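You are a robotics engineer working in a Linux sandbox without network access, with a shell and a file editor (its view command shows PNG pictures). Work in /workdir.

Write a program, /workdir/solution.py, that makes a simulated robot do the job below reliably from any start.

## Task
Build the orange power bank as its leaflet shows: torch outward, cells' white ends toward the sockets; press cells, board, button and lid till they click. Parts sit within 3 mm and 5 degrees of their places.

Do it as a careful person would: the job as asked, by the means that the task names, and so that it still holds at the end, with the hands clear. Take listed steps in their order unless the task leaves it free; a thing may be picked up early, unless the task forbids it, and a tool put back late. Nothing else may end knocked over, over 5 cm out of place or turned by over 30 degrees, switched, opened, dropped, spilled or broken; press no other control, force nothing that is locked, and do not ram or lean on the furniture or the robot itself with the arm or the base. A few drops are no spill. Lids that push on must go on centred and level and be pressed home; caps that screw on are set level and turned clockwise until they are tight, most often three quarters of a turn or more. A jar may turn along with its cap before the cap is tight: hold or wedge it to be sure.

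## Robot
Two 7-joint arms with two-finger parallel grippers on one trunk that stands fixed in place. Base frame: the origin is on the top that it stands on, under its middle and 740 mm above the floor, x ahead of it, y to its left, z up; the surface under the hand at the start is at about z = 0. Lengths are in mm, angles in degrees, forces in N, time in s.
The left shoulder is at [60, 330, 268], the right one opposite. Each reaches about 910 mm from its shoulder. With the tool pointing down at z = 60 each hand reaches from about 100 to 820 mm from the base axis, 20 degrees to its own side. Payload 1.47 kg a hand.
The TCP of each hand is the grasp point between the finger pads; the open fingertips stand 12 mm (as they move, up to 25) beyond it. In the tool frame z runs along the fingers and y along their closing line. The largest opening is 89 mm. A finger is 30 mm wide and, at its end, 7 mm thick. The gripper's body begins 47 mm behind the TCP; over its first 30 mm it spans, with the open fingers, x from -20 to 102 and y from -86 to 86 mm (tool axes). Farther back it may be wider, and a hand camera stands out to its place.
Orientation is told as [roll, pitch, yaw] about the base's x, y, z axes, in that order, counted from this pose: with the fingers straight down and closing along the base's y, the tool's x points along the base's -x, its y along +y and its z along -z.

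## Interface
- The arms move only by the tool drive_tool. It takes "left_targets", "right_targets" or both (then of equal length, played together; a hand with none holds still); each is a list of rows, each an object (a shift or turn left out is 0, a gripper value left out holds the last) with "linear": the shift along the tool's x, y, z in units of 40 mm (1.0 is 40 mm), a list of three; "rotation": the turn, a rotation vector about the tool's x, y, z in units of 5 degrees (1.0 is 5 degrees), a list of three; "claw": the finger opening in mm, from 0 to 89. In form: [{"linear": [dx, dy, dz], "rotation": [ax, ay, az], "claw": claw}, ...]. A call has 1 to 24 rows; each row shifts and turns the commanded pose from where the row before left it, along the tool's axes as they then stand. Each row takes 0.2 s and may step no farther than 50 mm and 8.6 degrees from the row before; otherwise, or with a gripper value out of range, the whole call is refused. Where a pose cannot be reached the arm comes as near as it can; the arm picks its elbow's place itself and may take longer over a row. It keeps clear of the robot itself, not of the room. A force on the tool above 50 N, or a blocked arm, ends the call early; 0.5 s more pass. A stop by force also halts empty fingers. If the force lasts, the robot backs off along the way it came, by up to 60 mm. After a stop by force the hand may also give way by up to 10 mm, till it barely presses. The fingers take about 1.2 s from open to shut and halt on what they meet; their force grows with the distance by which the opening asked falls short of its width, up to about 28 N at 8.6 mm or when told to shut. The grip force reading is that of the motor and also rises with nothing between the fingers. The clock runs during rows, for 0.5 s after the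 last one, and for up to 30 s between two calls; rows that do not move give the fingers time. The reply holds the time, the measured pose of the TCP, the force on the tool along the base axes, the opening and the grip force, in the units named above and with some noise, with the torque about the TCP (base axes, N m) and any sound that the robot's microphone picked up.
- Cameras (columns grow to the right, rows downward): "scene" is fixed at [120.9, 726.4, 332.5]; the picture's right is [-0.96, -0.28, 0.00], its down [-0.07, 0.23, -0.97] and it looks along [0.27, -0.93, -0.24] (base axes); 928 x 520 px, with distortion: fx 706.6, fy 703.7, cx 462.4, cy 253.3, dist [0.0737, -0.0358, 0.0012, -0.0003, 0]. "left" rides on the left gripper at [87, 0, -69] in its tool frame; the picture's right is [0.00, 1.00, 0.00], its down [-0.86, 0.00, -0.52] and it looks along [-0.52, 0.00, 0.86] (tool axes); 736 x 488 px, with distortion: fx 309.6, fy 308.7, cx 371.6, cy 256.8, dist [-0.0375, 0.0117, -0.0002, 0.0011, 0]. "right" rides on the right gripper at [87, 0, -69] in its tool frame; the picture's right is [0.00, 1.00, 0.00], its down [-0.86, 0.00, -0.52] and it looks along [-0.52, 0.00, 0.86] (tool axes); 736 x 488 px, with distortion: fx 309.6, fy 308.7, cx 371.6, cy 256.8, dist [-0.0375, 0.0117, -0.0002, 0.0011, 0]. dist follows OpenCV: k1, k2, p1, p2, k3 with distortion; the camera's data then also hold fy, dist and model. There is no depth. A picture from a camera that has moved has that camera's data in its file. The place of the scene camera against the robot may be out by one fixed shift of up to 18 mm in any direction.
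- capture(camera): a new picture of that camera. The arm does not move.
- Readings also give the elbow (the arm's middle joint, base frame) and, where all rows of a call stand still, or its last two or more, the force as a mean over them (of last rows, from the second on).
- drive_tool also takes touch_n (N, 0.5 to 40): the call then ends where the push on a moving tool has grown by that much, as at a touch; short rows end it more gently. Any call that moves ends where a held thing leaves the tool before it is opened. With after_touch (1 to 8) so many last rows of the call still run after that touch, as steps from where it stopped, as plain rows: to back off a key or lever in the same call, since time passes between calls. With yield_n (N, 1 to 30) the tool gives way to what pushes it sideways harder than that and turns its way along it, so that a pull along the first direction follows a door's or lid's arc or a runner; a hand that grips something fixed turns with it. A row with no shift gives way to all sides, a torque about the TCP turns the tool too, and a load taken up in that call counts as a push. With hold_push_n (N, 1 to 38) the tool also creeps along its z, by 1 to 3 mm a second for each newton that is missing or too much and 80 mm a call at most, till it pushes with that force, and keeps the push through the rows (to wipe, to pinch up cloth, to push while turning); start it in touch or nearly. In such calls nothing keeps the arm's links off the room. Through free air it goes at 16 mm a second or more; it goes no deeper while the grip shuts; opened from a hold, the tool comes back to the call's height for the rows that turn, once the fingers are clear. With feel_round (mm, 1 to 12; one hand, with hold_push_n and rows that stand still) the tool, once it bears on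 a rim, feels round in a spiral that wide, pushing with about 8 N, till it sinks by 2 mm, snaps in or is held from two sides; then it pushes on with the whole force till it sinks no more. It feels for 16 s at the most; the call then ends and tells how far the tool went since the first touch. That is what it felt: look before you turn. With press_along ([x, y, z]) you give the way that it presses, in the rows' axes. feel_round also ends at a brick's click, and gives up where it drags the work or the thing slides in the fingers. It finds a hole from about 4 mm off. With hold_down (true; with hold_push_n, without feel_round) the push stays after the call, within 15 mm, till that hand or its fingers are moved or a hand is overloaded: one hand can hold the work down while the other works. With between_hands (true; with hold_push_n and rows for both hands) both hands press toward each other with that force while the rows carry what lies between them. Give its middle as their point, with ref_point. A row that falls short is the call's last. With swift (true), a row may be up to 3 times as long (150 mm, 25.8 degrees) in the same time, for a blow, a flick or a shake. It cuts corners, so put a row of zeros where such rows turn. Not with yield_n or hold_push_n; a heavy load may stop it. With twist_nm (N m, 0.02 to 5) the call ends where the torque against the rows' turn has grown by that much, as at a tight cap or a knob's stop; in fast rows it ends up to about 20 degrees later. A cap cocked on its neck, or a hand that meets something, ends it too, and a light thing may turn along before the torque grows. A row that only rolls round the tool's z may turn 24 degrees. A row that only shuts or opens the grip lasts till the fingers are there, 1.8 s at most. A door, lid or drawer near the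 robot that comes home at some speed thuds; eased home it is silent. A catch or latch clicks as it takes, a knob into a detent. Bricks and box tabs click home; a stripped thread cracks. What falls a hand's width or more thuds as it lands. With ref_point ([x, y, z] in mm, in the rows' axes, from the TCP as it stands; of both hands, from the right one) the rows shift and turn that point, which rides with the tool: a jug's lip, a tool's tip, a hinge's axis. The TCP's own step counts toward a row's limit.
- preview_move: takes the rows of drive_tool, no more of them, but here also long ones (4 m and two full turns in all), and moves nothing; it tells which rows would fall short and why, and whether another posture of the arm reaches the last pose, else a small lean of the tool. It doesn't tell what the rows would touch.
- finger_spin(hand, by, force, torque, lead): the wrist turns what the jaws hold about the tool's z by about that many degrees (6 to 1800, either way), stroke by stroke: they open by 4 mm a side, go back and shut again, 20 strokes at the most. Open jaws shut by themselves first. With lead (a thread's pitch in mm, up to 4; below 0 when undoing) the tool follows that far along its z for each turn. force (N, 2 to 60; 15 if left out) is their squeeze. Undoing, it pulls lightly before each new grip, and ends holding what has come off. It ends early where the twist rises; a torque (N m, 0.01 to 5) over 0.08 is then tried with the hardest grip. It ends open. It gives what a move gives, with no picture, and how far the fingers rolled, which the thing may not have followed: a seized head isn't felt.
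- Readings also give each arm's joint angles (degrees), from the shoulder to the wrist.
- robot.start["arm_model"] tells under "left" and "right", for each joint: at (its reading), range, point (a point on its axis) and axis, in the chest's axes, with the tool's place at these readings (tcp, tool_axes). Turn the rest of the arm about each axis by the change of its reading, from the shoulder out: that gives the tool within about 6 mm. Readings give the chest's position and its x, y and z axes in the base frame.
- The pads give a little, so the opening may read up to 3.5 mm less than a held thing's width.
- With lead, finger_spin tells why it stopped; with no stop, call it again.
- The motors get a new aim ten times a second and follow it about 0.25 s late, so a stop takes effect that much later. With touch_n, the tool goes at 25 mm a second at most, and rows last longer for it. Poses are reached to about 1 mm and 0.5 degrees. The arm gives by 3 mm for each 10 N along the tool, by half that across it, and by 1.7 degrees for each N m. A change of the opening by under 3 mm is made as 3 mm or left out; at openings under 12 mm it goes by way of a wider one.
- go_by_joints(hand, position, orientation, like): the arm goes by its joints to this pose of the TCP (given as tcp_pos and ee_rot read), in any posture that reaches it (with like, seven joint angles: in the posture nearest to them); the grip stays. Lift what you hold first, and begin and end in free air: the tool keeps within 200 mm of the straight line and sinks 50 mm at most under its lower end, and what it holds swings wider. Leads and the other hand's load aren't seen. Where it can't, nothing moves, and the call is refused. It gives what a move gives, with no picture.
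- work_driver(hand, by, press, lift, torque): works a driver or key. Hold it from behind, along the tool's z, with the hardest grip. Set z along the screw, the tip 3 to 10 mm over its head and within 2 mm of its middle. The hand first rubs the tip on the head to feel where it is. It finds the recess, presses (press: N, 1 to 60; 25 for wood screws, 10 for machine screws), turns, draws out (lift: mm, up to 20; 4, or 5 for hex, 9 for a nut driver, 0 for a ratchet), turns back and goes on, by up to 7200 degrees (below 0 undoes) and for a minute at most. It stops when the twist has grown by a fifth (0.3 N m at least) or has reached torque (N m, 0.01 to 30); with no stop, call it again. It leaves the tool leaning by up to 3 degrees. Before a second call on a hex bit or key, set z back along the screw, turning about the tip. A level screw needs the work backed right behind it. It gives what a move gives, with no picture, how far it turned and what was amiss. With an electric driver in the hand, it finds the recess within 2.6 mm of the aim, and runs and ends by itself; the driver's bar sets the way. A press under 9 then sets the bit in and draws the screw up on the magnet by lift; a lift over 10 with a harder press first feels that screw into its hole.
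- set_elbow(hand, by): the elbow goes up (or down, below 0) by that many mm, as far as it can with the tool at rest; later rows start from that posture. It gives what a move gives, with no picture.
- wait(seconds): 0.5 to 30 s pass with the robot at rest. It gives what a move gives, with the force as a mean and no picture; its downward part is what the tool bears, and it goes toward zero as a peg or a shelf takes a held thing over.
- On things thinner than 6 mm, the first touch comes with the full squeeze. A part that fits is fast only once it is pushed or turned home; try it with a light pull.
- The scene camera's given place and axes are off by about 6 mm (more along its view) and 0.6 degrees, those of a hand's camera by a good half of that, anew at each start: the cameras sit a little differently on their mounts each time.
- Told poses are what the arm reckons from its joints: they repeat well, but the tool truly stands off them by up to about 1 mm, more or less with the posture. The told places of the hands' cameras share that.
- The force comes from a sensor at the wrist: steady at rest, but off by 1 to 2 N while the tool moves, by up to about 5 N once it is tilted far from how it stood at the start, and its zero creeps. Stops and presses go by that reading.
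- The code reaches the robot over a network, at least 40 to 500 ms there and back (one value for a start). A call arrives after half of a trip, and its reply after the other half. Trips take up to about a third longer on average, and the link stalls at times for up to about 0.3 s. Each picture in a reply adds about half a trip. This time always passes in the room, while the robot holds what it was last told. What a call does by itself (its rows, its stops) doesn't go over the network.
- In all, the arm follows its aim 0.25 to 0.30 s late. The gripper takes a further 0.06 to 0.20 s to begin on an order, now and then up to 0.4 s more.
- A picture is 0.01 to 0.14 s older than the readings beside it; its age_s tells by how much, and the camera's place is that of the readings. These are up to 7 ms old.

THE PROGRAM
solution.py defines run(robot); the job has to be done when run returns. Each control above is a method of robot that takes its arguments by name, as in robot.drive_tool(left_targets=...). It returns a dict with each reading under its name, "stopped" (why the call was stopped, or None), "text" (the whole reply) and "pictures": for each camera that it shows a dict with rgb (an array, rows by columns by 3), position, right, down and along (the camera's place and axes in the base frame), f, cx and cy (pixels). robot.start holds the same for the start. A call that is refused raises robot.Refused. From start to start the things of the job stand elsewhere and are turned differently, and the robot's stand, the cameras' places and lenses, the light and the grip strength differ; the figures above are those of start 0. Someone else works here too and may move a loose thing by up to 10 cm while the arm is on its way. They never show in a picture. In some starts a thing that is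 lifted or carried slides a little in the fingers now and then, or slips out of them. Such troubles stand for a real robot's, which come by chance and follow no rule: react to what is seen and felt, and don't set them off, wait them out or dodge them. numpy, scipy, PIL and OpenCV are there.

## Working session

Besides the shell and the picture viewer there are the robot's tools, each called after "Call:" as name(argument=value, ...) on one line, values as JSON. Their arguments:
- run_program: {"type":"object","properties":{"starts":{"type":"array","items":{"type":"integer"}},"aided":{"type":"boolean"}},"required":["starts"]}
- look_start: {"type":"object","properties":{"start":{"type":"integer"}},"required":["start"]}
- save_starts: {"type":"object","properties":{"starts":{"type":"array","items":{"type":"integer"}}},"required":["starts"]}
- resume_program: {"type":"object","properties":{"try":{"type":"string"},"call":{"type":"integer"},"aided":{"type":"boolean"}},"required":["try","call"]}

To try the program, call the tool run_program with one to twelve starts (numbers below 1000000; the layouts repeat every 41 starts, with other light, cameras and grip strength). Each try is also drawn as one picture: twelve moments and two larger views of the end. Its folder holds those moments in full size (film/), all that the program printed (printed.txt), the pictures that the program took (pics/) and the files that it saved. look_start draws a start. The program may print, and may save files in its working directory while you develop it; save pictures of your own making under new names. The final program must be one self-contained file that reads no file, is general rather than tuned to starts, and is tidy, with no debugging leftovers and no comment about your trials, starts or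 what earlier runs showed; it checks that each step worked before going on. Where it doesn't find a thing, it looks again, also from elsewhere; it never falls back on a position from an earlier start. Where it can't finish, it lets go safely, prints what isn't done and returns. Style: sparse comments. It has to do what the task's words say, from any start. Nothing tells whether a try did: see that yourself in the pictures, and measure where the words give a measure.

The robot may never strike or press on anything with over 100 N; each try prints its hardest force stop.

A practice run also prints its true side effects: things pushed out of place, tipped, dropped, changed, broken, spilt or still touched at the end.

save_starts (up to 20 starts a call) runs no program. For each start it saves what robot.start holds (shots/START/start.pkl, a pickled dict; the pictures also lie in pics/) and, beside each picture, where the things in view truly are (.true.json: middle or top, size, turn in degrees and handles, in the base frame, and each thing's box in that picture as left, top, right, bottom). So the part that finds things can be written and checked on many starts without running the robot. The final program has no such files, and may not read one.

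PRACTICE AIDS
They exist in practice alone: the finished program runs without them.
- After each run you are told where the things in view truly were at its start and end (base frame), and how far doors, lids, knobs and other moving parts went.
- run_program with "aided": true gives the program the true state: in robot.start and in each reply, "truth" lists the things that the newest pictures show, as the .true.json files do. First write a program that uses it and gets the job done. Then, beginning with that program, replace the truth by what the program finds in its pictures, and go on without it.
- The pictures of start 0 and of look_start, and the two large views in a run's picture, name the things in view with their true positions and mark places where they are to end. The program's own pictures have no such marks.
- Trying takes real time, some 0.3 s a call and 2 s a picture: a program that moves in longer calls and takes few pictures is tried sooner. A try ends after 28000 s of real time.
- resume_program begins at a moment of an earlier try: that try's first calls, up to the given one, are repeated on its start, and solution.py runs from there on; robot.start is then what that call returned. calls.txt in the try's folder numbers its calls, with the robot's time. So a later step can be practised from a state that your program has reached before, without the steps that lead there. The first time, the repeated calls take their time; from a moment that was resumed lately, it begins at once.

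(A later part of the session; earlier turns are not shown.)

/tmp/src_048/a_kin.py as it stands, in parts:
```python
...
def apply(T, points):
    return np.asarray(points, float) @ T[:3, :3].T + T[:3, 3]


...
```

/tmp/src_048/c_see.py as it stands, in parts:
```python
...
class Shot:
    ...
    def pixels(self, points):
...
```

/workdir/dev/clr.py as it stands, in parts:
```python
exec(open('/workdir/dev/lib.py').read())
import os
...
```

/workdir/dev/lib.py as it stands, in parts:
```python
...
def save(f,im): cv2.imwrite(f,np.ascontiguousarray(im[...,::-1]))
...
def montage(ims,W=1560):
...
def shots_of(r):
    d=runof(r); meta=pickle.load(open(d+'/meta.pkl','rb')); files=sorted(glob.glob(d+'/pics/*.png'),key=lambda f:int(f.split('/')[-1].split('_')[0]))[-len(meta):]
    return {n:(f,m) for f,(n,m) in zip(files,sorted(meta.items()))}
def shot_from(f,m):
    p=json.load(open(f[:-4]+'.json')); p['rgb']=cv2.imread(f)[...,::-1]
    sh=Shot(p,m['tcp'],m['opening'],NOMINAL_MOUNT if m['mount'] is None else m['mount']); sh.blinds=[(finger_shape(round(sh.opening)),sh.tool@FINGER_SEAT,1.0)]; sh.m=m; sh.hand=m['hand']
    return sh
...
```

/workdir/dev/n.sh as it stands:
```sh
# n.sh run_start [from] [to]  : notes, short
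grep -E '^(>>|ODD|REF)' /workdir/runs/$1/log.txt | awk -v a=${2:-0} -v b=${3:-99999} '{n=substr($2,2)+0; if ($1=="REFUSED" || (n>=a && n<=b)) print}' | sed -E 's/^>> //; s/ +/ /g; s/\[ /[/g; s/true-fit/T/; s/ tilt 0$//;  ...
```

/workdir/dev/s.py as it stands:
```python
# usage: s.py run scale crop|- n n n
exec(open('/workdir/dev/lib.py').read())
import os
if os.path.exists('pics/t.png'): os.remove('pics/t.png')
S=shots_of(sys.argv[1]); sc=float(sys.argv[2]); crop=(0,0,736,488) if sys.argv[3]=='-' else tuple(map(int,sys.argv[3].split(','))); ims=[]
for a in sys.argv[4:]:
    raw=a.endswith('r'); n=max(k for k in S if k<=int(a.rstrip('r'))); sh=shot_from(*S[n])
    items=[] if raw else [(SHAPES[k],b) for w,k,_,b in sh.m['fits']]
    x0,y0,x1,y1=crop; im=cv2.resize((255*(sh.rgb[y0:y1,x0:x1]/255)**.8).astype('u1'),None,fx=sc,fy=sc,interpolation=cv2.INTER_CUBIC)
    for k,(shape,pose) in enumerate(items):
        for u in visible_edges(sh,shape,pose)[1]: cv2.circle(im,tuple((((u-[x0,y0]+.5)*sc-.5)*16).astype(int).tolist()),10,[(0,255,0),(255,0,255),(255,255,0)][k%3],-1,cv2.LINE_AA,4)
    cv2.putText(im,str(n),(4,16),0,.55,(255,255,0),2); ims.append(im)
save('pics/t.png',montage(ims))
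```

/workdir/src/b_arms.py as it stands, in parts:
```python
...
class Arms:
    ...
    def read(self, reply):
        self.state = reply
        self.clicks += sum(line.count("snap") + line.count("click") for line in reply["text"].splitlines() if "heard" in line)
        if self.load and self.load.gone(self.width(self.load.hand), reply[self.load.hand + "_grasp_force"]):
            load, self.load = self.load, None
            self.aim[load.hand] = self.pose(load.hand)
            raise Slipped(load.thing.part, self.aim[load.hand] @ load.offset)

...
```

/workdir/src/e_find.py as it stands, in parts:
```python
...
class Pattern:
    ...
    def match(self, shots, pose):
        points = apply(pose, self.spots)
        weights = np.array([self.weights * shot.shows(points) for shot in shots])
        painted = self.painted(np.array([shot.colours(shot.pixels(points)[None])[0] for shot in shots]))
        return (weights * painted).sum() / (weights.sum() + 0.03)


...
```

```bash
cd /workdir && python3 - <<'E'
import glob,re,collections,os
tot=0;rows=[]
for d in sorted(glob.glob('runs/0[2-4]*_start*')):
    f=d+'/log.txt'
    if not os.path.exists(f): continue
    L=open(f).read().split('\n'); steps=[l for l in L if '==== STEP' in l]
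    if len(steps)<3: continue
    tot+=1; drops={m[1] for l in L for m in [re.match(r'>> #(\d+) (DROP|MESS)',l)] if m}
    sl=[(m[1],m[2]) for l in L for m in [re.match(r'>> #(\d+) again the (.*) slipped',l)] if m and m[1] not in drops]
    if sl:
        out=[]
        for n,p in sl:
            c=[l for l in L if l.startswith('#%s '%n)][0]; z=re.search(r'p=\[.*?, .*?, (.*?)\]',c)
            out.append('%s(%s z%s)'%(p,c.split()[1][:5],z and z[1]))
        print(d[5:],len(steps),*out[:6])
print(tot)
E
```

```text
038_start16 12 cell(drive z73.6) lid(drive z71.3)
038_start8 3 socket plate(go_by z104.8)
043_start10 11 torch plate(go_by z79.1)
043_start16 11 socket plate(drive z58.0)
044_start3 7 torch plate(go_by z79.9)
047_start6 11 pad(drive z51.7)
048_start55 11 torch plate(drive z66.5) cell(go_by z82.2)
049_start44 8 socket plate(go_by z230.2)
049_start6 11 pad(drive z50.9) pad(drive z50.5)
58
```

```bash
cd /workdir && W=170 sh dev/n.sh 049_start3 364 540 | grep -v -E "would fall|relay none" | head -24; W=170 sh dev/n.sh 049_start44 820 1165 | grep -v -E "would fall|relay none|stock|ends" | head -50; python3 dev/s.py 049_start3 2 230,130,600,380 449 529 ; cp pics/t.png pics/t1.png;  python3 dev/s.py 049_start44 2 230,130,600,380 838 893; python3 -c "
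import cv2,numpy as np
cv2.imwrite('pics/t.png',np.vstack([cv2.imread('pics/t1.png'),cv2.imread('pics/t.png')]))"
```

```text
REFUSED go_by_joints {'hand': 'right', 'position': [374.34490308213964, -464.19096523919126, 116.51500784483338], 'orientation': [-35.13430163496386, 1.652211209036411, 8
#364 DROP board pick [295. -539. 77.] ([325.0, -542.0, 11.0], 20)
#364 again the board slipped out of the fingers
#385 stock 6 1 {}
#385 plan board none
#385 again the board cannot be brought to its place
#405 stock 6 1 {}
#405 plan board none
#413 again the board had to be pushed clear
#434 stock 7 1 {}
#434 plan board right cost 82 price 0 [321.92 -495.16] lift 0.0
#449 sight board [0.56 1.36 0.35 -0.77 0.56 -0.09] 0.82 | T [0.7 0.7 -2.3] 0 tilt 7
#449 way board 1.77 []
#452 again the fingers met something on their way to the board
#474 stock 7 1 {}
#474 plan board right cost 100 price 0 [322.85 -495.3 ] lift 0.0
#489 sight board [-0.75 0.7 0.37 -0.54 -0.88 -0.47] 0.88 | T [0.4 -0.5 -2.1] -0 tilt 7
#489 way board 1.97 [(-1.16)]
#492 again the fingers met something on their way to the board
#514 stock 7 1 {}
#514 plan board none
#514 plan relay right cost 63 price 14 [323.25 -495.36] lift 0.0
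#529 sight board [0.33 1.33 0.01 -1.16 1.02 -0.19] 0.79 | T [0.4 0.6 -1.7] -0 tilt 7
#529 way board 1.73 []
REFUSED go_by_joints {'hand': 'right', 'position': [357.56700604183135, -476.8543011196047, 131.9177328517948], 'orientation': [-34.53143961685681, 6.197332157687875, 84.
REFUSED go_by_joints {'hand': 'right', 'position': [393.4761151898755, -412.15886170210104, 141.85802745842508], 'orientation': [-32.52965565962406, -13.490986149370674, 
REFUSED go_by_joints {'hand': 'right', 'position': [363.350925399728, -581.5069008658124, 173.3237870291867], 'orientation': [-44.33506499050684, -16.76558286414364, 61.1
#823 plan relay right cost 158 price 57 [333.47 -386.61] lift 0.0
#838 sight lying button [-0.43 0.72 0.74 0 4.61 -0.42] 0.9 | T [0.3 -0.2 -2.3] 90 tilt 90
#841 shut lying button [-0.34 0.98 -0.29 -0.14 -0.21 0 ] (4.1, 0.2, ([-0.3, 0 , 1.2])) 
#843 again the fingers did not close on the button
#861 plan relay right cost 132 price 28 [332.8 -385.96] lift 0.0
#879 sight lying button [-0.06 1.21 -1.48 0 3.88 0.34] 0.87 | T [0.3 -0.8 -1.9] 89 tilt 90
#879 again the fingers have no room beside the button
#879 plan relay right cost 167 price 57 [333.72 -385.17] lift 0.0
#893 sight lying button [0.38 -0.17 0.67 0 -1.15 -1.56] 0.72 | T [0.2 -0.4 -2.5] 90 tilt 90
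#896 shut lying button [0.6 0.33 -0.73 0.11 0.1 0.01] (3.7, 0.2, ([-0.6, -0.2, 1.3])) 
#898 again the fingers did not close on the button
#917 plan button right cost 81 price 0 [332.46 -386.06] lift 0.0
#932 sight button [-1.14 -0.16 -0.06 0 0 0 ] 0.49 | T [0.4 -0.3 -2.1] -151 tilt 90
#932 again the button is not where it was
#949 plan relay right cost 155 price 57 [333.22 -386.07] lift 0.0
#967 sight lying button [0.06 0.73 -0.32 0 3.86 0.79] 0.92 | T [0.2 -0.3 -3. ] 90 tilt 90
#970 shut lying button [0.94 0.21 -0.55 -0.07 0.1 0.16] (4.1, 0.0, ([-0.9, -0.6, 4.1])) 
#972 again the fingers did not close on the button
#992 plan relay right cost 118 price 28 [332.01 -384.09] lift 0.0
#1008 sight lying button [-0.68 -0.42 -0.62 0 0.74 -2.65] 0.97 | T [0.2 0.2 -1.7] -90 tilt 90
#1008 again the button lies the other way round
#1008 plan relay left cost 140 price 57 [332.78 -384.25] lift 0.0
#1028 sight lying button [0.94 0.4 0.73 0 -6.56 0.38] 0.81 | T [-0.7 0.6 -2.4] 89 tilt 90
#1031 shut lying button [1.31 0.79 -1.73 -0.24 0.11 -0.12] (0.0, 11.2, ([-2.2, 1.6, 4.8])) 
#1033 again the fingers did not close on the button
#1062 plan relay right cost 96 price 10 [330.73 -386.25] lift 0.0
#1077 sight lying button [-0.55 -0.03 -0.63 0 0.21 -0.06] 0.94 | T [-0.1 0.6 -1.7] -90 tilt 90
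#1077 again the button lies the other way round
#1077 plan relay right cost 84 price 10 [331.14 -386.62] lift 0.0
#1091 sight lying button [0.08 -0.13 0.16 0 -0.29 -0.16] 0.94 | T [-0.1 0.8 -1.9] 91 tilt 90
#1094 shut lying button [-0.54 0 -0.65 -0.2 0 0.26] (11.9, 19.5, ([-1. , -0.4, 0.7])) 
#1105 down lying button [-0.12 0.01 0.33 0 0.1 -0.1 ] -4 
#1108 plan relay up right cost 274 price 187 [300 -420.] lift 0.0
#1120 sight lying button [-0.84 1. -0.99 0 0 -0.07] 0.85 | T [-1.3 -0.9 -1. ] 90 tilt 90
#1120 again the button lies the other way round
#1120 plan relay up none
#1120 plan relay up none
#1120 plan relay up none
#1120 plan relay up none
#1120 plan relay up none
#1120 plan relay right cost 65 price 18 [301.3 -420.07] lift 0.0
#1131 sight lying button [-1.33 0.39 1.66 0 0 0.46] 0.81 | T [-0.1 -0.2 -2.7] -90 tilt 90
#1131 again the button lies the other way round
#1131 plan relay up right cost 267 price 187 [300.11 -420.77] lift 0.0
#1143 sight lying button [-1.17 0.34 -0.95 0 0 -0.41] 0.84 | T [-1.1 -0.9 -1.7] 90 tilt 90
#1143 again the button lies the other way round
#1143 plan relay up right cost 283 price 187 [301.15 -420.15] lift 0.0
```

View /workdir/pics/t.png

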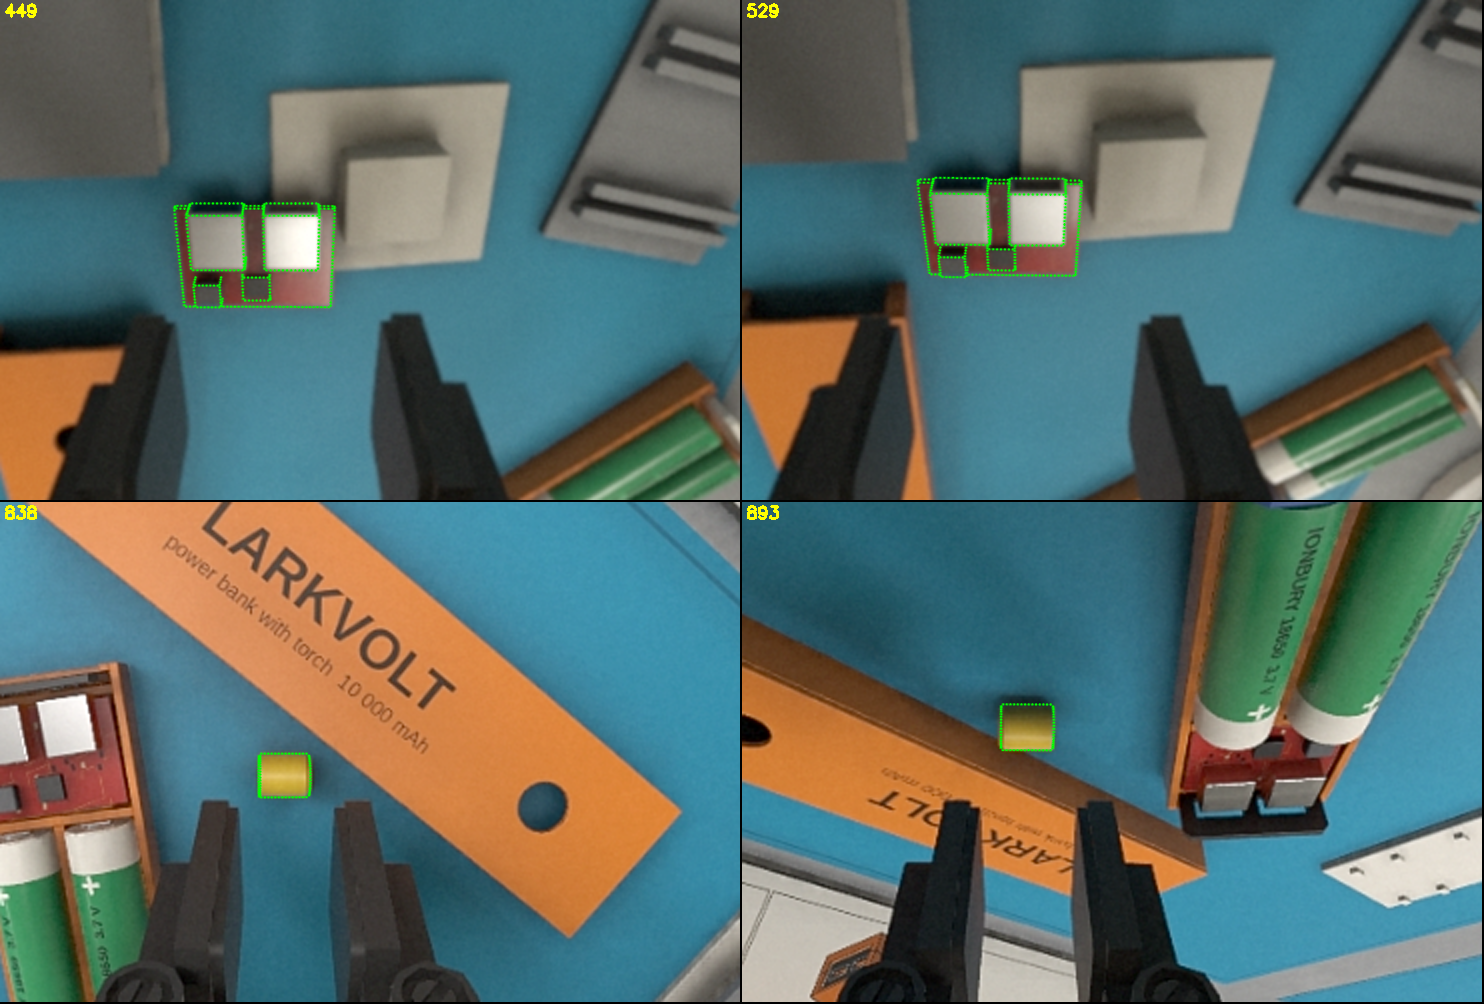

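```bash
cd /workdir && W=170 sh dev/n.sh 049_start7 705 760 | grep -v -E "would fall|REFUSED" | uniq | head; grep -E "^   (hunt|find lid)" runs/049_start7/log.txt | tail -9; W=170 sh dev/n.sh 049_start6 470 720 | grep -v -E "would fall|relay none|stock|REFUSED|shell" | head -50; python3 dev/s.py 049_start7 1.5 130,30,620,400 716r 719r ; cp pics/t.png pics/t1.png;  python3 dev/s.py 049_start50 2 230,130,597,380 380 497; python3 -c "
import cv2,numpy as np
a,b=cv2.imread('pics/t1.png'),cv2.imread('pics/t.png'); w=min(a.shape[1],b.shape[1])
cv2.imwrite('pics/t.png',np.vstack([a[:,:w],b[:,:w]]))"
```

```text
#706 shut lid [-0.18 -0.18 -0.04 -0.1 0.21 -0.06] (46.4, 24.6, ([0.4, -0.7, 1. ])) 
#710 DROP lid way 0.82 [220 -98. 80.] ([241.0, -119.0, 18.0], 32)
#710 again the lid slipped out of the fingers
#728 padcheck pad [-1. 0.26 0.02 0 0 0.08] 0.87 
#728 padcheck pad [0.02 -0.43 0.06 0 0 -0.25] 0.82 
#728 stock 5 1 {}
#728 plan relay none
#728 plan lid none
#728 plan relay none
#728 again the lid cannot be brought to its place
   hunt lid 0.89 0.44 [ 240.72 -115.81    4.82]
   hunt lid 0.89 0.45 [ 240.66 -116.1     4.25]
   hunt lid 0.83 0.45 [ 240.64 -115.46    5.52]
   hunt lid 0.67 0.39 [ 241.84 -119.58   11.53]
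   hunt lid 0.34 0.05 [ 316.95 -133.89   10.85]
   hunt lid 0.30 0.03 [263.18 -56.74   4.67]
   hunt lid 0.29 0.03 [260.16 -61.24  10.12]
   hunt lid 0.28 0.03 [ 324.   -138.61    6.33]
   hunt lid 0.27 0.03 [ 318.33 -148.44   20.32]
#470 DROP button pick [334. -375. 71.] ([306.0, -375.0, 7.0], 180)
#470 again the button slipped out of the fingers
#492 plan button right cost 129 price 0 [305.28 -374.91] lift 0.0
#507 sight button [-0.4 -0.51 -1.65 0 0 0 ] 0.82 | T [0.7 0.5 -0.4] 145 tilt 180
#510 shut button [0.37 -0.33 -0.49 0 0.2 0.11] (11.8, 19.3, ([-0.6, 0.1, -0.5])) 
#520 load button [1.14 0 -1.52 0 -1.03 0 ] 0.99 | T [0.8 0.7 1.1] 144 tilt 180
#527 down button [0.63 0.2 -1.33 0.2 0 -0.25] -1.5 
#533 check button [0.04 0.09 -0.04 0 0 0 ] 1.0 | T [1.1 0 1.1] 145 tilt 180
#533 paint button 0.97
#538 touch button [-0.48 0.02 -1.51 0.2 0 -0.29] [-0.7 0 0.4] 
#544 pressed button [0.85 -0.28 -0.71 0.5 0.5 -0.19] (([-2. , -1.8, 45.5]), 0) 
#550 touch button [-0.47 0.16 -1.61 0.1 0 0.11] [-0.9 0.4 0.1] 
#556 pressed button [0.71 -0.27 -0.61 0.3 0.3 0.21] (([-3.6, -3.6, 46.7]), 0) 
#558 again the button does not click
#558 plan button left cost 44 price 0 [151.85 -161.87] lift 0.0
#582 sight button [-0.59 0.14 1.88 0 0 0 ] 0.99 | T [-0.4 0.6 -0.9] 144 tilt 180
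#585 shut button [-0.11 0.53 -0.36 0.1 0.1 0.11] (11.8, 19.1, ([-0.4, 0.1, 0.1])) 
#591 load button [1.37 0 -1.45 0 -0.76 0 ] 0.93 | T [1.2 0.9 0.3] 144 tilt 180
#596 down button [-0.17 0.32 -1.56 0.1 0.1 0.09] -1.5 
#602 check button [0.85 0.46 0.04 0 0 0 ] 0.99 | T [0.8 0.5 0.4] 144 tilt 180
#602 paint button 0.97
#607 touch button [-0.48 0.47 -1.06 0 0 0.1 ] [-0.3 0.2 0.5] 
#621 pressed button [-1.37 1.95 -0.36 -2.4 -1.2 0.08] (([0 , 0.8, 47.5]), 0) 
#627 touch button [-0.68 0.69 -2.56 -0.1 0 0.1 ] [-0.2 -0.1 2.4] 
#633 pressed button [1.38 -4.69 13.54 0 0 0.1 ] (([-0.5, 0.1, -0.2]), 0) 
#635 again the button does not click
#635 plan button left cost 16 price 0 [153.55 -159.63] lift 0.0
#651 sight button [-0.55 -0.05 0.13 0 0 0 ] 0.0 | T [-15.9 21.2 2.4] -147
#651 again the button is not where it was
#668 plan button left cost 19 price 0 [137.14 -138.11] lift 0.0
#683 sight button [-0.08 0.36 0.05 0 0 0 ] 0.97 | T [0.7 0.4 1.4] -127
#686 shut button [0.14 0.22 -0.52 -0.1 -0.2 0.01] (11.8, 19.1, ([-0.1, 0 , -0.1])) 
#693 load button [-1.25 0 -0.85 0 1.18 0 ] 0.82 | T [-0.4 0.2 1.8] -127
#704 down button [-0.09 -0.42 -1.17 -0.1 0.1 0.13] -1.5 
#710 check button [-0.58 0.35 0.07 0 0 0 ] 0.99 | T [0.1 -0.1 1.5] -127
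#710 paint button 0.97
#715 touch button [-0.02 -0.52 -2.59 -0.1 0.1 0.13] [-0.2 0.3 1.1] 
#718 pressed button [0.26 -0.82 -1.19 0.2 0.1 0.03] (([0.1, 3. , 12.2]), 1) 
#720 ==== STEP 9 pad real 857s
#720 plan pad left cost 44 price 0 [421.75 -204.12] lift 0.0
```

View /workdir/pics/t.png

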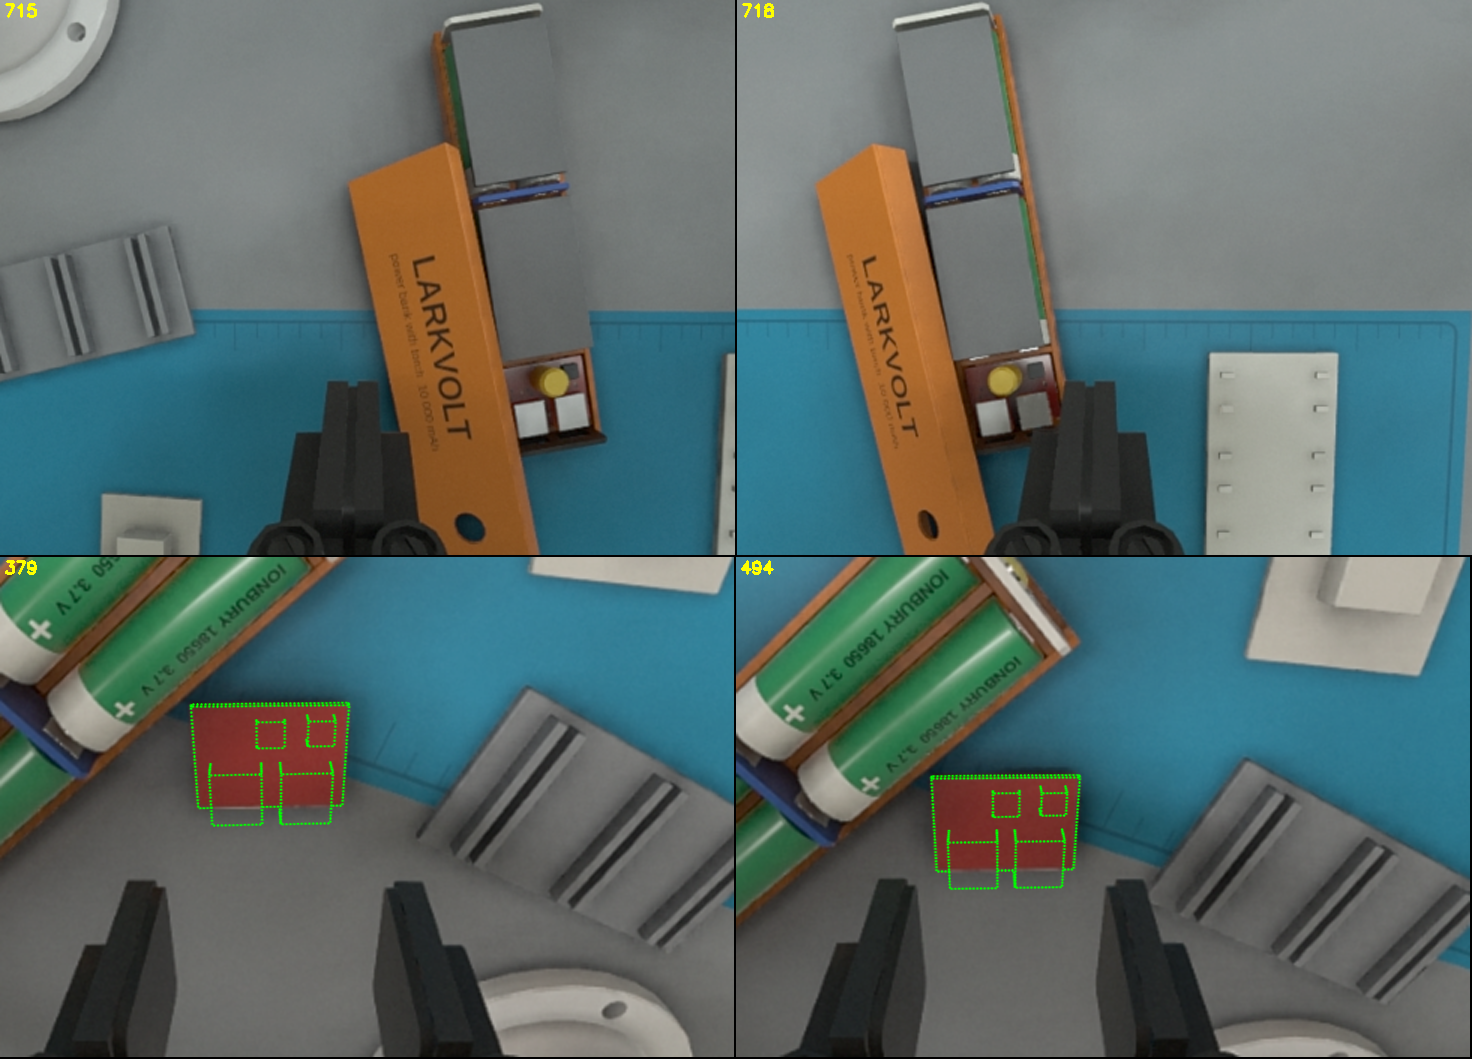

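```bash
cd /workdir && python3 - <<'E'
exec(open('/workdir/dev/lib.py').read())
ims=[]
for run,ns in (('049_start6',(507,582,683)),('049_start7',(560,)),('048_start5',(900,)),('048_start43',(900,))):
    S=shots_of(run); keys=sorted(S)
    hits=[n for n in keys if any(w=='sight' and k=='button' for w,k,_,_ in S[n][1]['fits'])]
    for n in [h for h in hits if h in ns] or hits[-1:]:
        pose=[b for w,k,_,b in S[n][1]['fits'] if w=='sight'][0]
        i=keys.index(n)
        for m in keys[i-1:i+1]:
            sh=shot_from(*S[m]); u=sh.pixels(apply(pose,[(0,0,7)]))[0].astype(int)
            im=cv2.resize(sh.rgb[u[1]-30:u[1]+30,u[0]-30:u[0]+30].astype('u1'),None,fx=4,fy=4,interpolation=cv2.INTER_CUBIC); cv2.putText(im,run[9:]+' %d'%m,(4,16),0,.55,(255,255,0),2); ims.append(im)
save('pics/t.png',montage(ims))
E
```

```text
(no output)
```

View /workdir/pics/t.png

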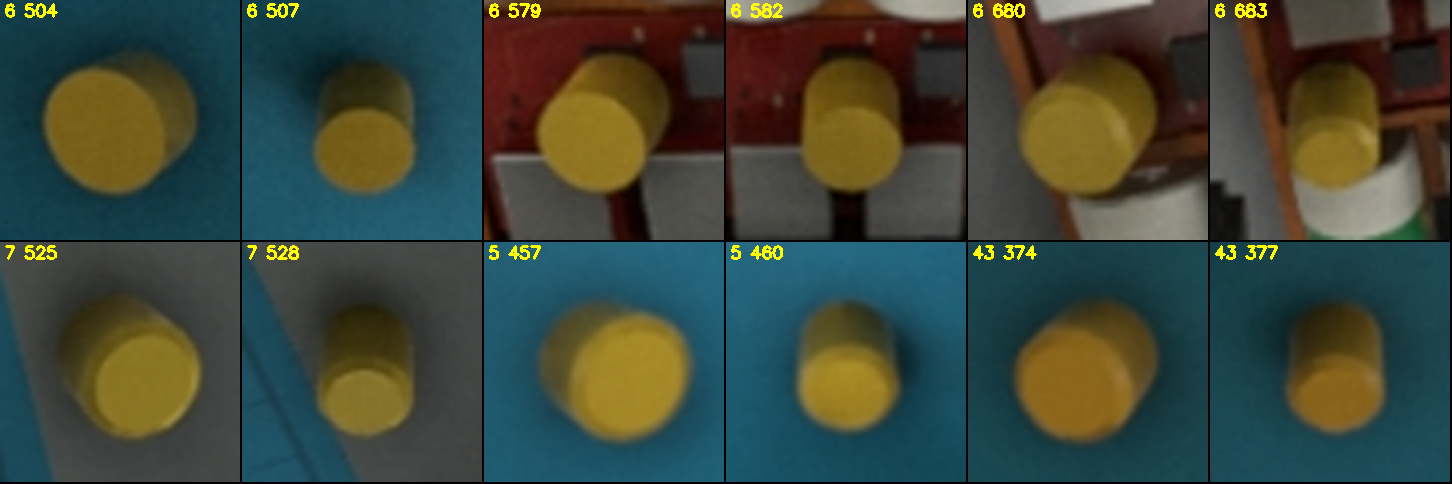

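```bash
cd /workdir && W=170 sh dev/n.sh 049_start44 160 470 | grep -v -E "would fall|relay none|stock|REFUSED| way " | head -44; python3 dev/s.py 049_start44 2 240,130,500,380 216 268 316 356 396 172
```

```text
#160 shell [-0.03 0.13 0.01 0 0 -0.01] 0.99 | T [0 0.6 -0.7] -0
#162 feel socket plate [-0.59 -0.47 -6.93 0.1 0.1 -0.18] 0 
ODD #163 drive_tool right ['the right tool went since the first touch: [3.4, 0.2, 0.0]']
#163 down socket plate [-2.86 3.81 0.37 -0.1 -0.1 0.82] -1.5 
#165 SLIDE socket plate [-1.41 0.63 6. 0 ] w 2.7
#167 shell [1.72 -1.23 0.06 0 -0.01 -0.48] 0.98 | T [-0.1 0.4 -0.7] 0
#168 feel socket plate [-0.2 -2.13 -14.08 0.3 -0.1 -1.06] 0 
ODD #169 drive_tool right ['the right tool went since the first touch: [2.7, 0.8, -0.3]']
#169 down socket plate [-1.53 0.7 -13.78 0.2 0.1 -1.66] -1.5 
#173 shell [3.34 -2.44 -0.06 0 0 0.5 ] 0.38 | T [5.8 -3.1 -0.7] 6
#173 again the shell is not where it was
ODD #175 go_by_joints right ['heard: thud', 'stopped (right hand): the held thing left the tool; the commanded pose is now the measured one']
#175 again the socket plate slipped out of the fingers
#196 plan relay left cost 59 price 14 [293.18 -321.84] lift 0.0
#215 sight lying socket plate [-0.32 0.42 -0.28 0.84 -1.01 -0.04] 0.71 | T [-0.4 0.4 -1. ] 116 tilt 88
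#218 table lying socket plate [-0.32 1.03 1.61 -0.1 -0.2 0.21] [-0.3 0.5 1.4] 
ODD #220 drive_tool left ['stopped in row 3 (left hand): the held thing left the tool; the commanded pose is now the measured one']
#221 shut lying socket plate [-0.41 1.53 -0.09 -0.1 -0.2 0.21] (11.9, 0.1, ([0.1, 0.1, 1.1])) 
#223 again the fingers did not close on the socket plate
#249 plan relay left cost 56 price 14 [297.4 -334.94] lift 0.0
#268 sight lying socket plate [-0.07 0.42 -0.86 1.63 1.81 0.69] 0.75 | T [0.3 -0.2 -0.8] 108 tilt 89
#271 table lying socket plate [0.12 -0.1 1.31 -0.1 -0.1 -0.08] [0.1 0.2 1.1] 
#273 shut lying socket plate [0.05 0.51 -0.28 -0.2 -0.1 -0.08] (11.9, 0.8, ([0 , 0 , 2.9])) 
#275 again the fingers did not close on the socket plate
#300 plan relay right cost 52 price 24 [301.76 -344.39] lift 0.0
#315 sight lying socket plate [0.26 0.39 -0.72 0.79 1.14 0.34] 0.76 | T [-0.2 0.4 -1.2] 100 tilt 89
#318 table lying socket plate [0.34 0.02 1.57 -0.08 -0.09 0.14] [-0.4 -0.1 0.1] 
ODD #320 drive_tool right ['stopped in row 2 (right hand): the held thing left the tool; the commanded pose is now the measured one']
#321 shut lying socket plate [0.61 0.77 -0.94 -0.08 -0.09 0.14] (11.9, 0.1, ([-0.8, -0.5, 0.4])) 
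#323 again the fingers did not close on the socket plate
#340 plan relay right cost 51 price 24 [305.41 -345.91] lift 0.0
#355 sight lying socket plate [0.81 0.71 0.01 0.19 -0.47 -0.24] 0.92 | T [-0.5 1. -1.4] 90 tilt 90
#358 table lying socket plate [1.3 -0.53 3.04 -0.04 -0.04 0.05] [-0.5 -0.4 -0.3] 
#360 shut lying socket plate [1.34 -0.39 2.71 -0.14 0.06 0.05] (23.5, 27.9, ([0.2, -0.8, 0.4])) 
#362 again the fingers did not close on the socket plate
#380 plan relay right cost 52 price 24 [305.24 -344.62] lift 0.0
#395 sight lying socket plate [0.17 0.41 0.26 -0.93 -0.38 -0.41] 0.84 | T [0.3 0.4 -1.7] 90 tilt 90
#399 shut lying socket plate [-1.68 1. 4.98 -0.2 -0.04 0.13] (40.8, 27.2, ([-0.9, 0.1, 2.8])) 
#406 down lying socket plate [1.42 0.16 -3.6 0.04 0.1 0.24] -4 
#409 plan relay up right cost 290 price 187 [300 -420.] lift 0.0
#425 sight lying socket plate [-0.35 -0.76 0.53 0 0 -0.38] 0.6 | T [0.8 1.3 -0.5] -179 tilt 90
#428 table lying socket plate [-1.77 0.29 1.08 0.21 0 -0.07] [0.4 -0.2 -0.7] 
#430 shut lying socket plate [-1.51 0.29 0.57 -0.11 0 0.2 ] (40.5, 22.8, ([0.9, -0.8, 1.3])) 
#439 down lying socket plate [0.25 0.06 -1.54 0.03 0.1 0.04] -4 
```

View /workdir/pics/t.png

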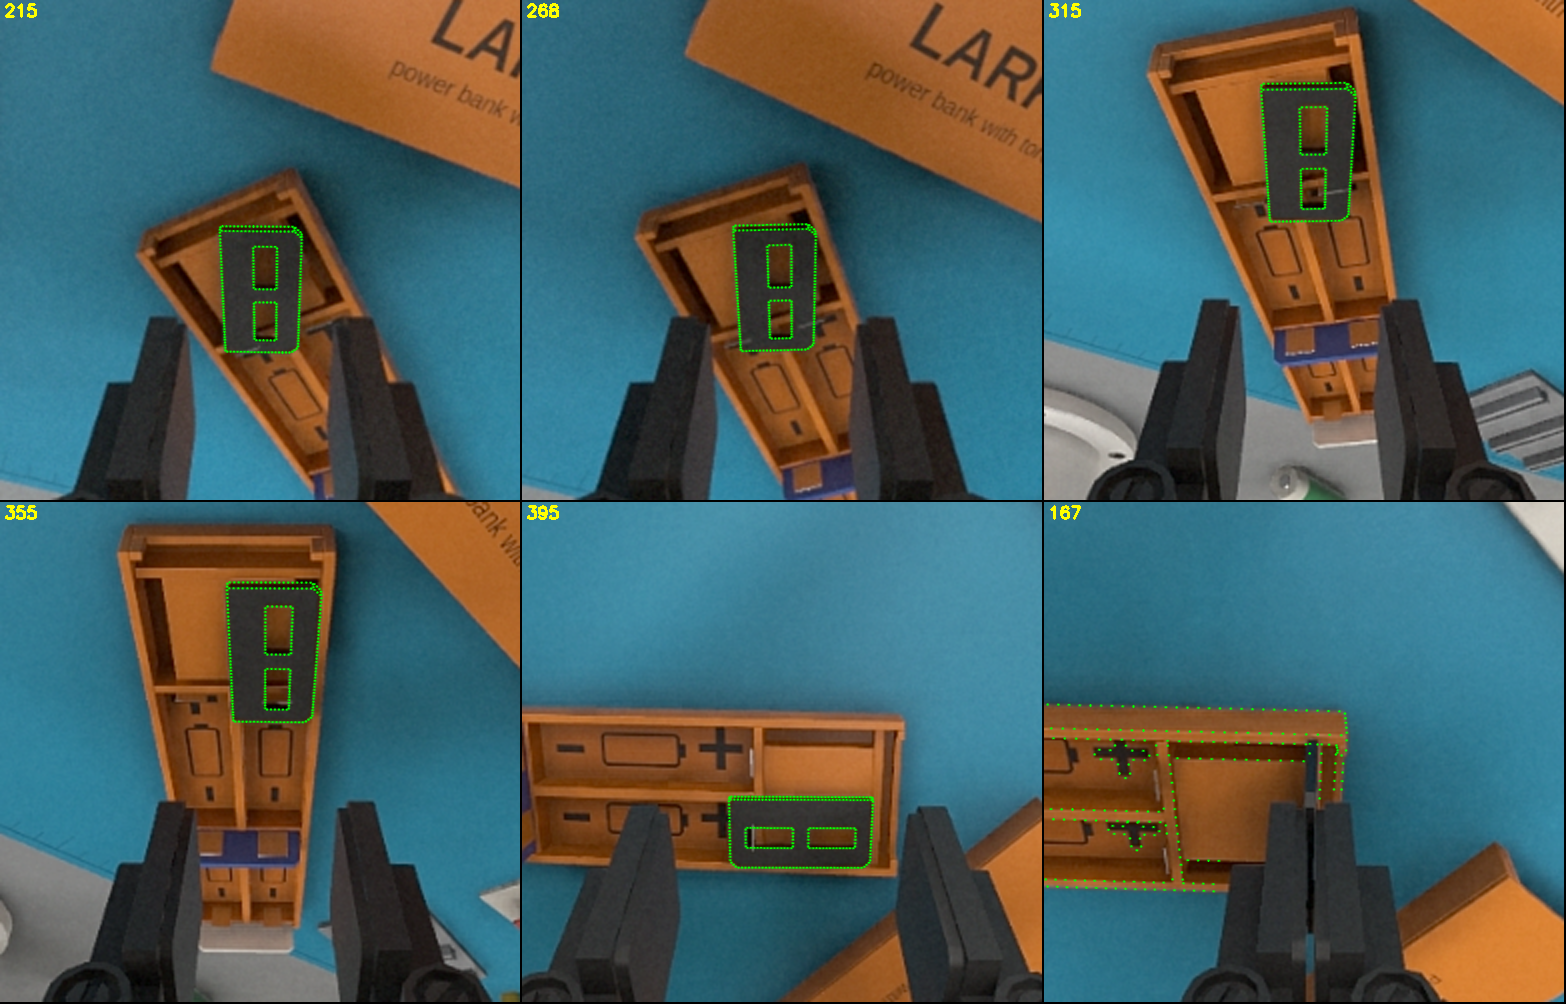

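```bash
cd /workdir && grep -h -A4 -E "^>> #[0-9]+ feel" runs/04[3-9]_*/log.txt | grep -E "^>> .* (feel|down) " | sed -E 's/^>> //; s/ +/ /g; s/\[ /[/' | awk '{printf "%s %s %s %s %s%s", $2,$3,$5,$6,$7, ($2=="down")?"\n":" -> "}' | head -50; grep -h -c -E "^>> .* down .* plate" runs/04[3-9]_*/log.txt | paste -sd+ | bc
```

```text
feel torch [0.07 -0.55 -9.21 -> down torch [1.89 -0.56 0.09
feel contact [0.09 0.79 -8.21 -> down contact [-0.87 -1.85 -0.41
feel socket [-2.28 0.47 -8.32 -> down socket [0.18 -1.22 0.57
feel socket [-0.49 0.96 -9.21 -> down socket [1.4 -1.1 -0.01
feel torch [-0.04 0.35 -11.04 -> down torch [2.72 2.01 -1.64
feel contact [0.51 0.73 -7.78 -> down contact [0.67 -1.97 0.62
feel contact [0.1 0.76 -8.05 -> down contact [0.04 0.26 -0.05
feel socket [-1.82 0.83 -8.91 -> down socket [1.07 2.21 -0.12
feel socket [-1.69 0.37 -8.48 -> down socket [-0.73 -0.24 1.13
feel socket [-0.49 -0.55 -7.04 -> down socket [0.06 0.92 -0.34
feel torch [-0.11 -0.6 -9.01 -> down torch [0.42 -4.77 2.89
feel torch [-2.33 0.7 -9.61 -> down torch [0.05 -1.73 -0.81
feel torch [-0.16 -1.23 -9.48 -> down torch [-2.99 -4.89 2.12
feel torch [-0.2 -0.01 -9.27 -> down torch [-3.15 1.51 -0.47
feel contact [-1.62 0.89 -7.96 -> down contact [-1.84 -2.07 0.57
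feel socket [0.14 0.46 -10.04 -> down socket [2.13 3.05 -0.64
feel torch [-0.08 -0.85 -9.45 -> down torch [-0.59 0.04 0.15
feel socket [-3.12 0.5 -8.71 -> down socket [2.8 -0.8 -0.95
feel torch [0.38 0.37 -8.22 -> down torch [1.35 3.79 0.88
feel torch [0.72 0.21 -8.76 -> down torch [-0.71 -3.37 0.74
feel torch [0.56 -0.1 -8.37 -> down torch [1.8 0.62 0.83
feel contact [0.5 0.63 -8.13 -> down contact [1.1 -2. 0.07
feel socket [-0.59 -0.47 -6.93 -> down socket [-2.86 3.81 0.37
feel socket [-0.2 -2.13 -14.08 -> down socket [-1.53 0.7 -13.78
feel torch [2.36 0.47 -9.67 -> down torch [1.33 0.21 -0.28bash: bc: command not found
```

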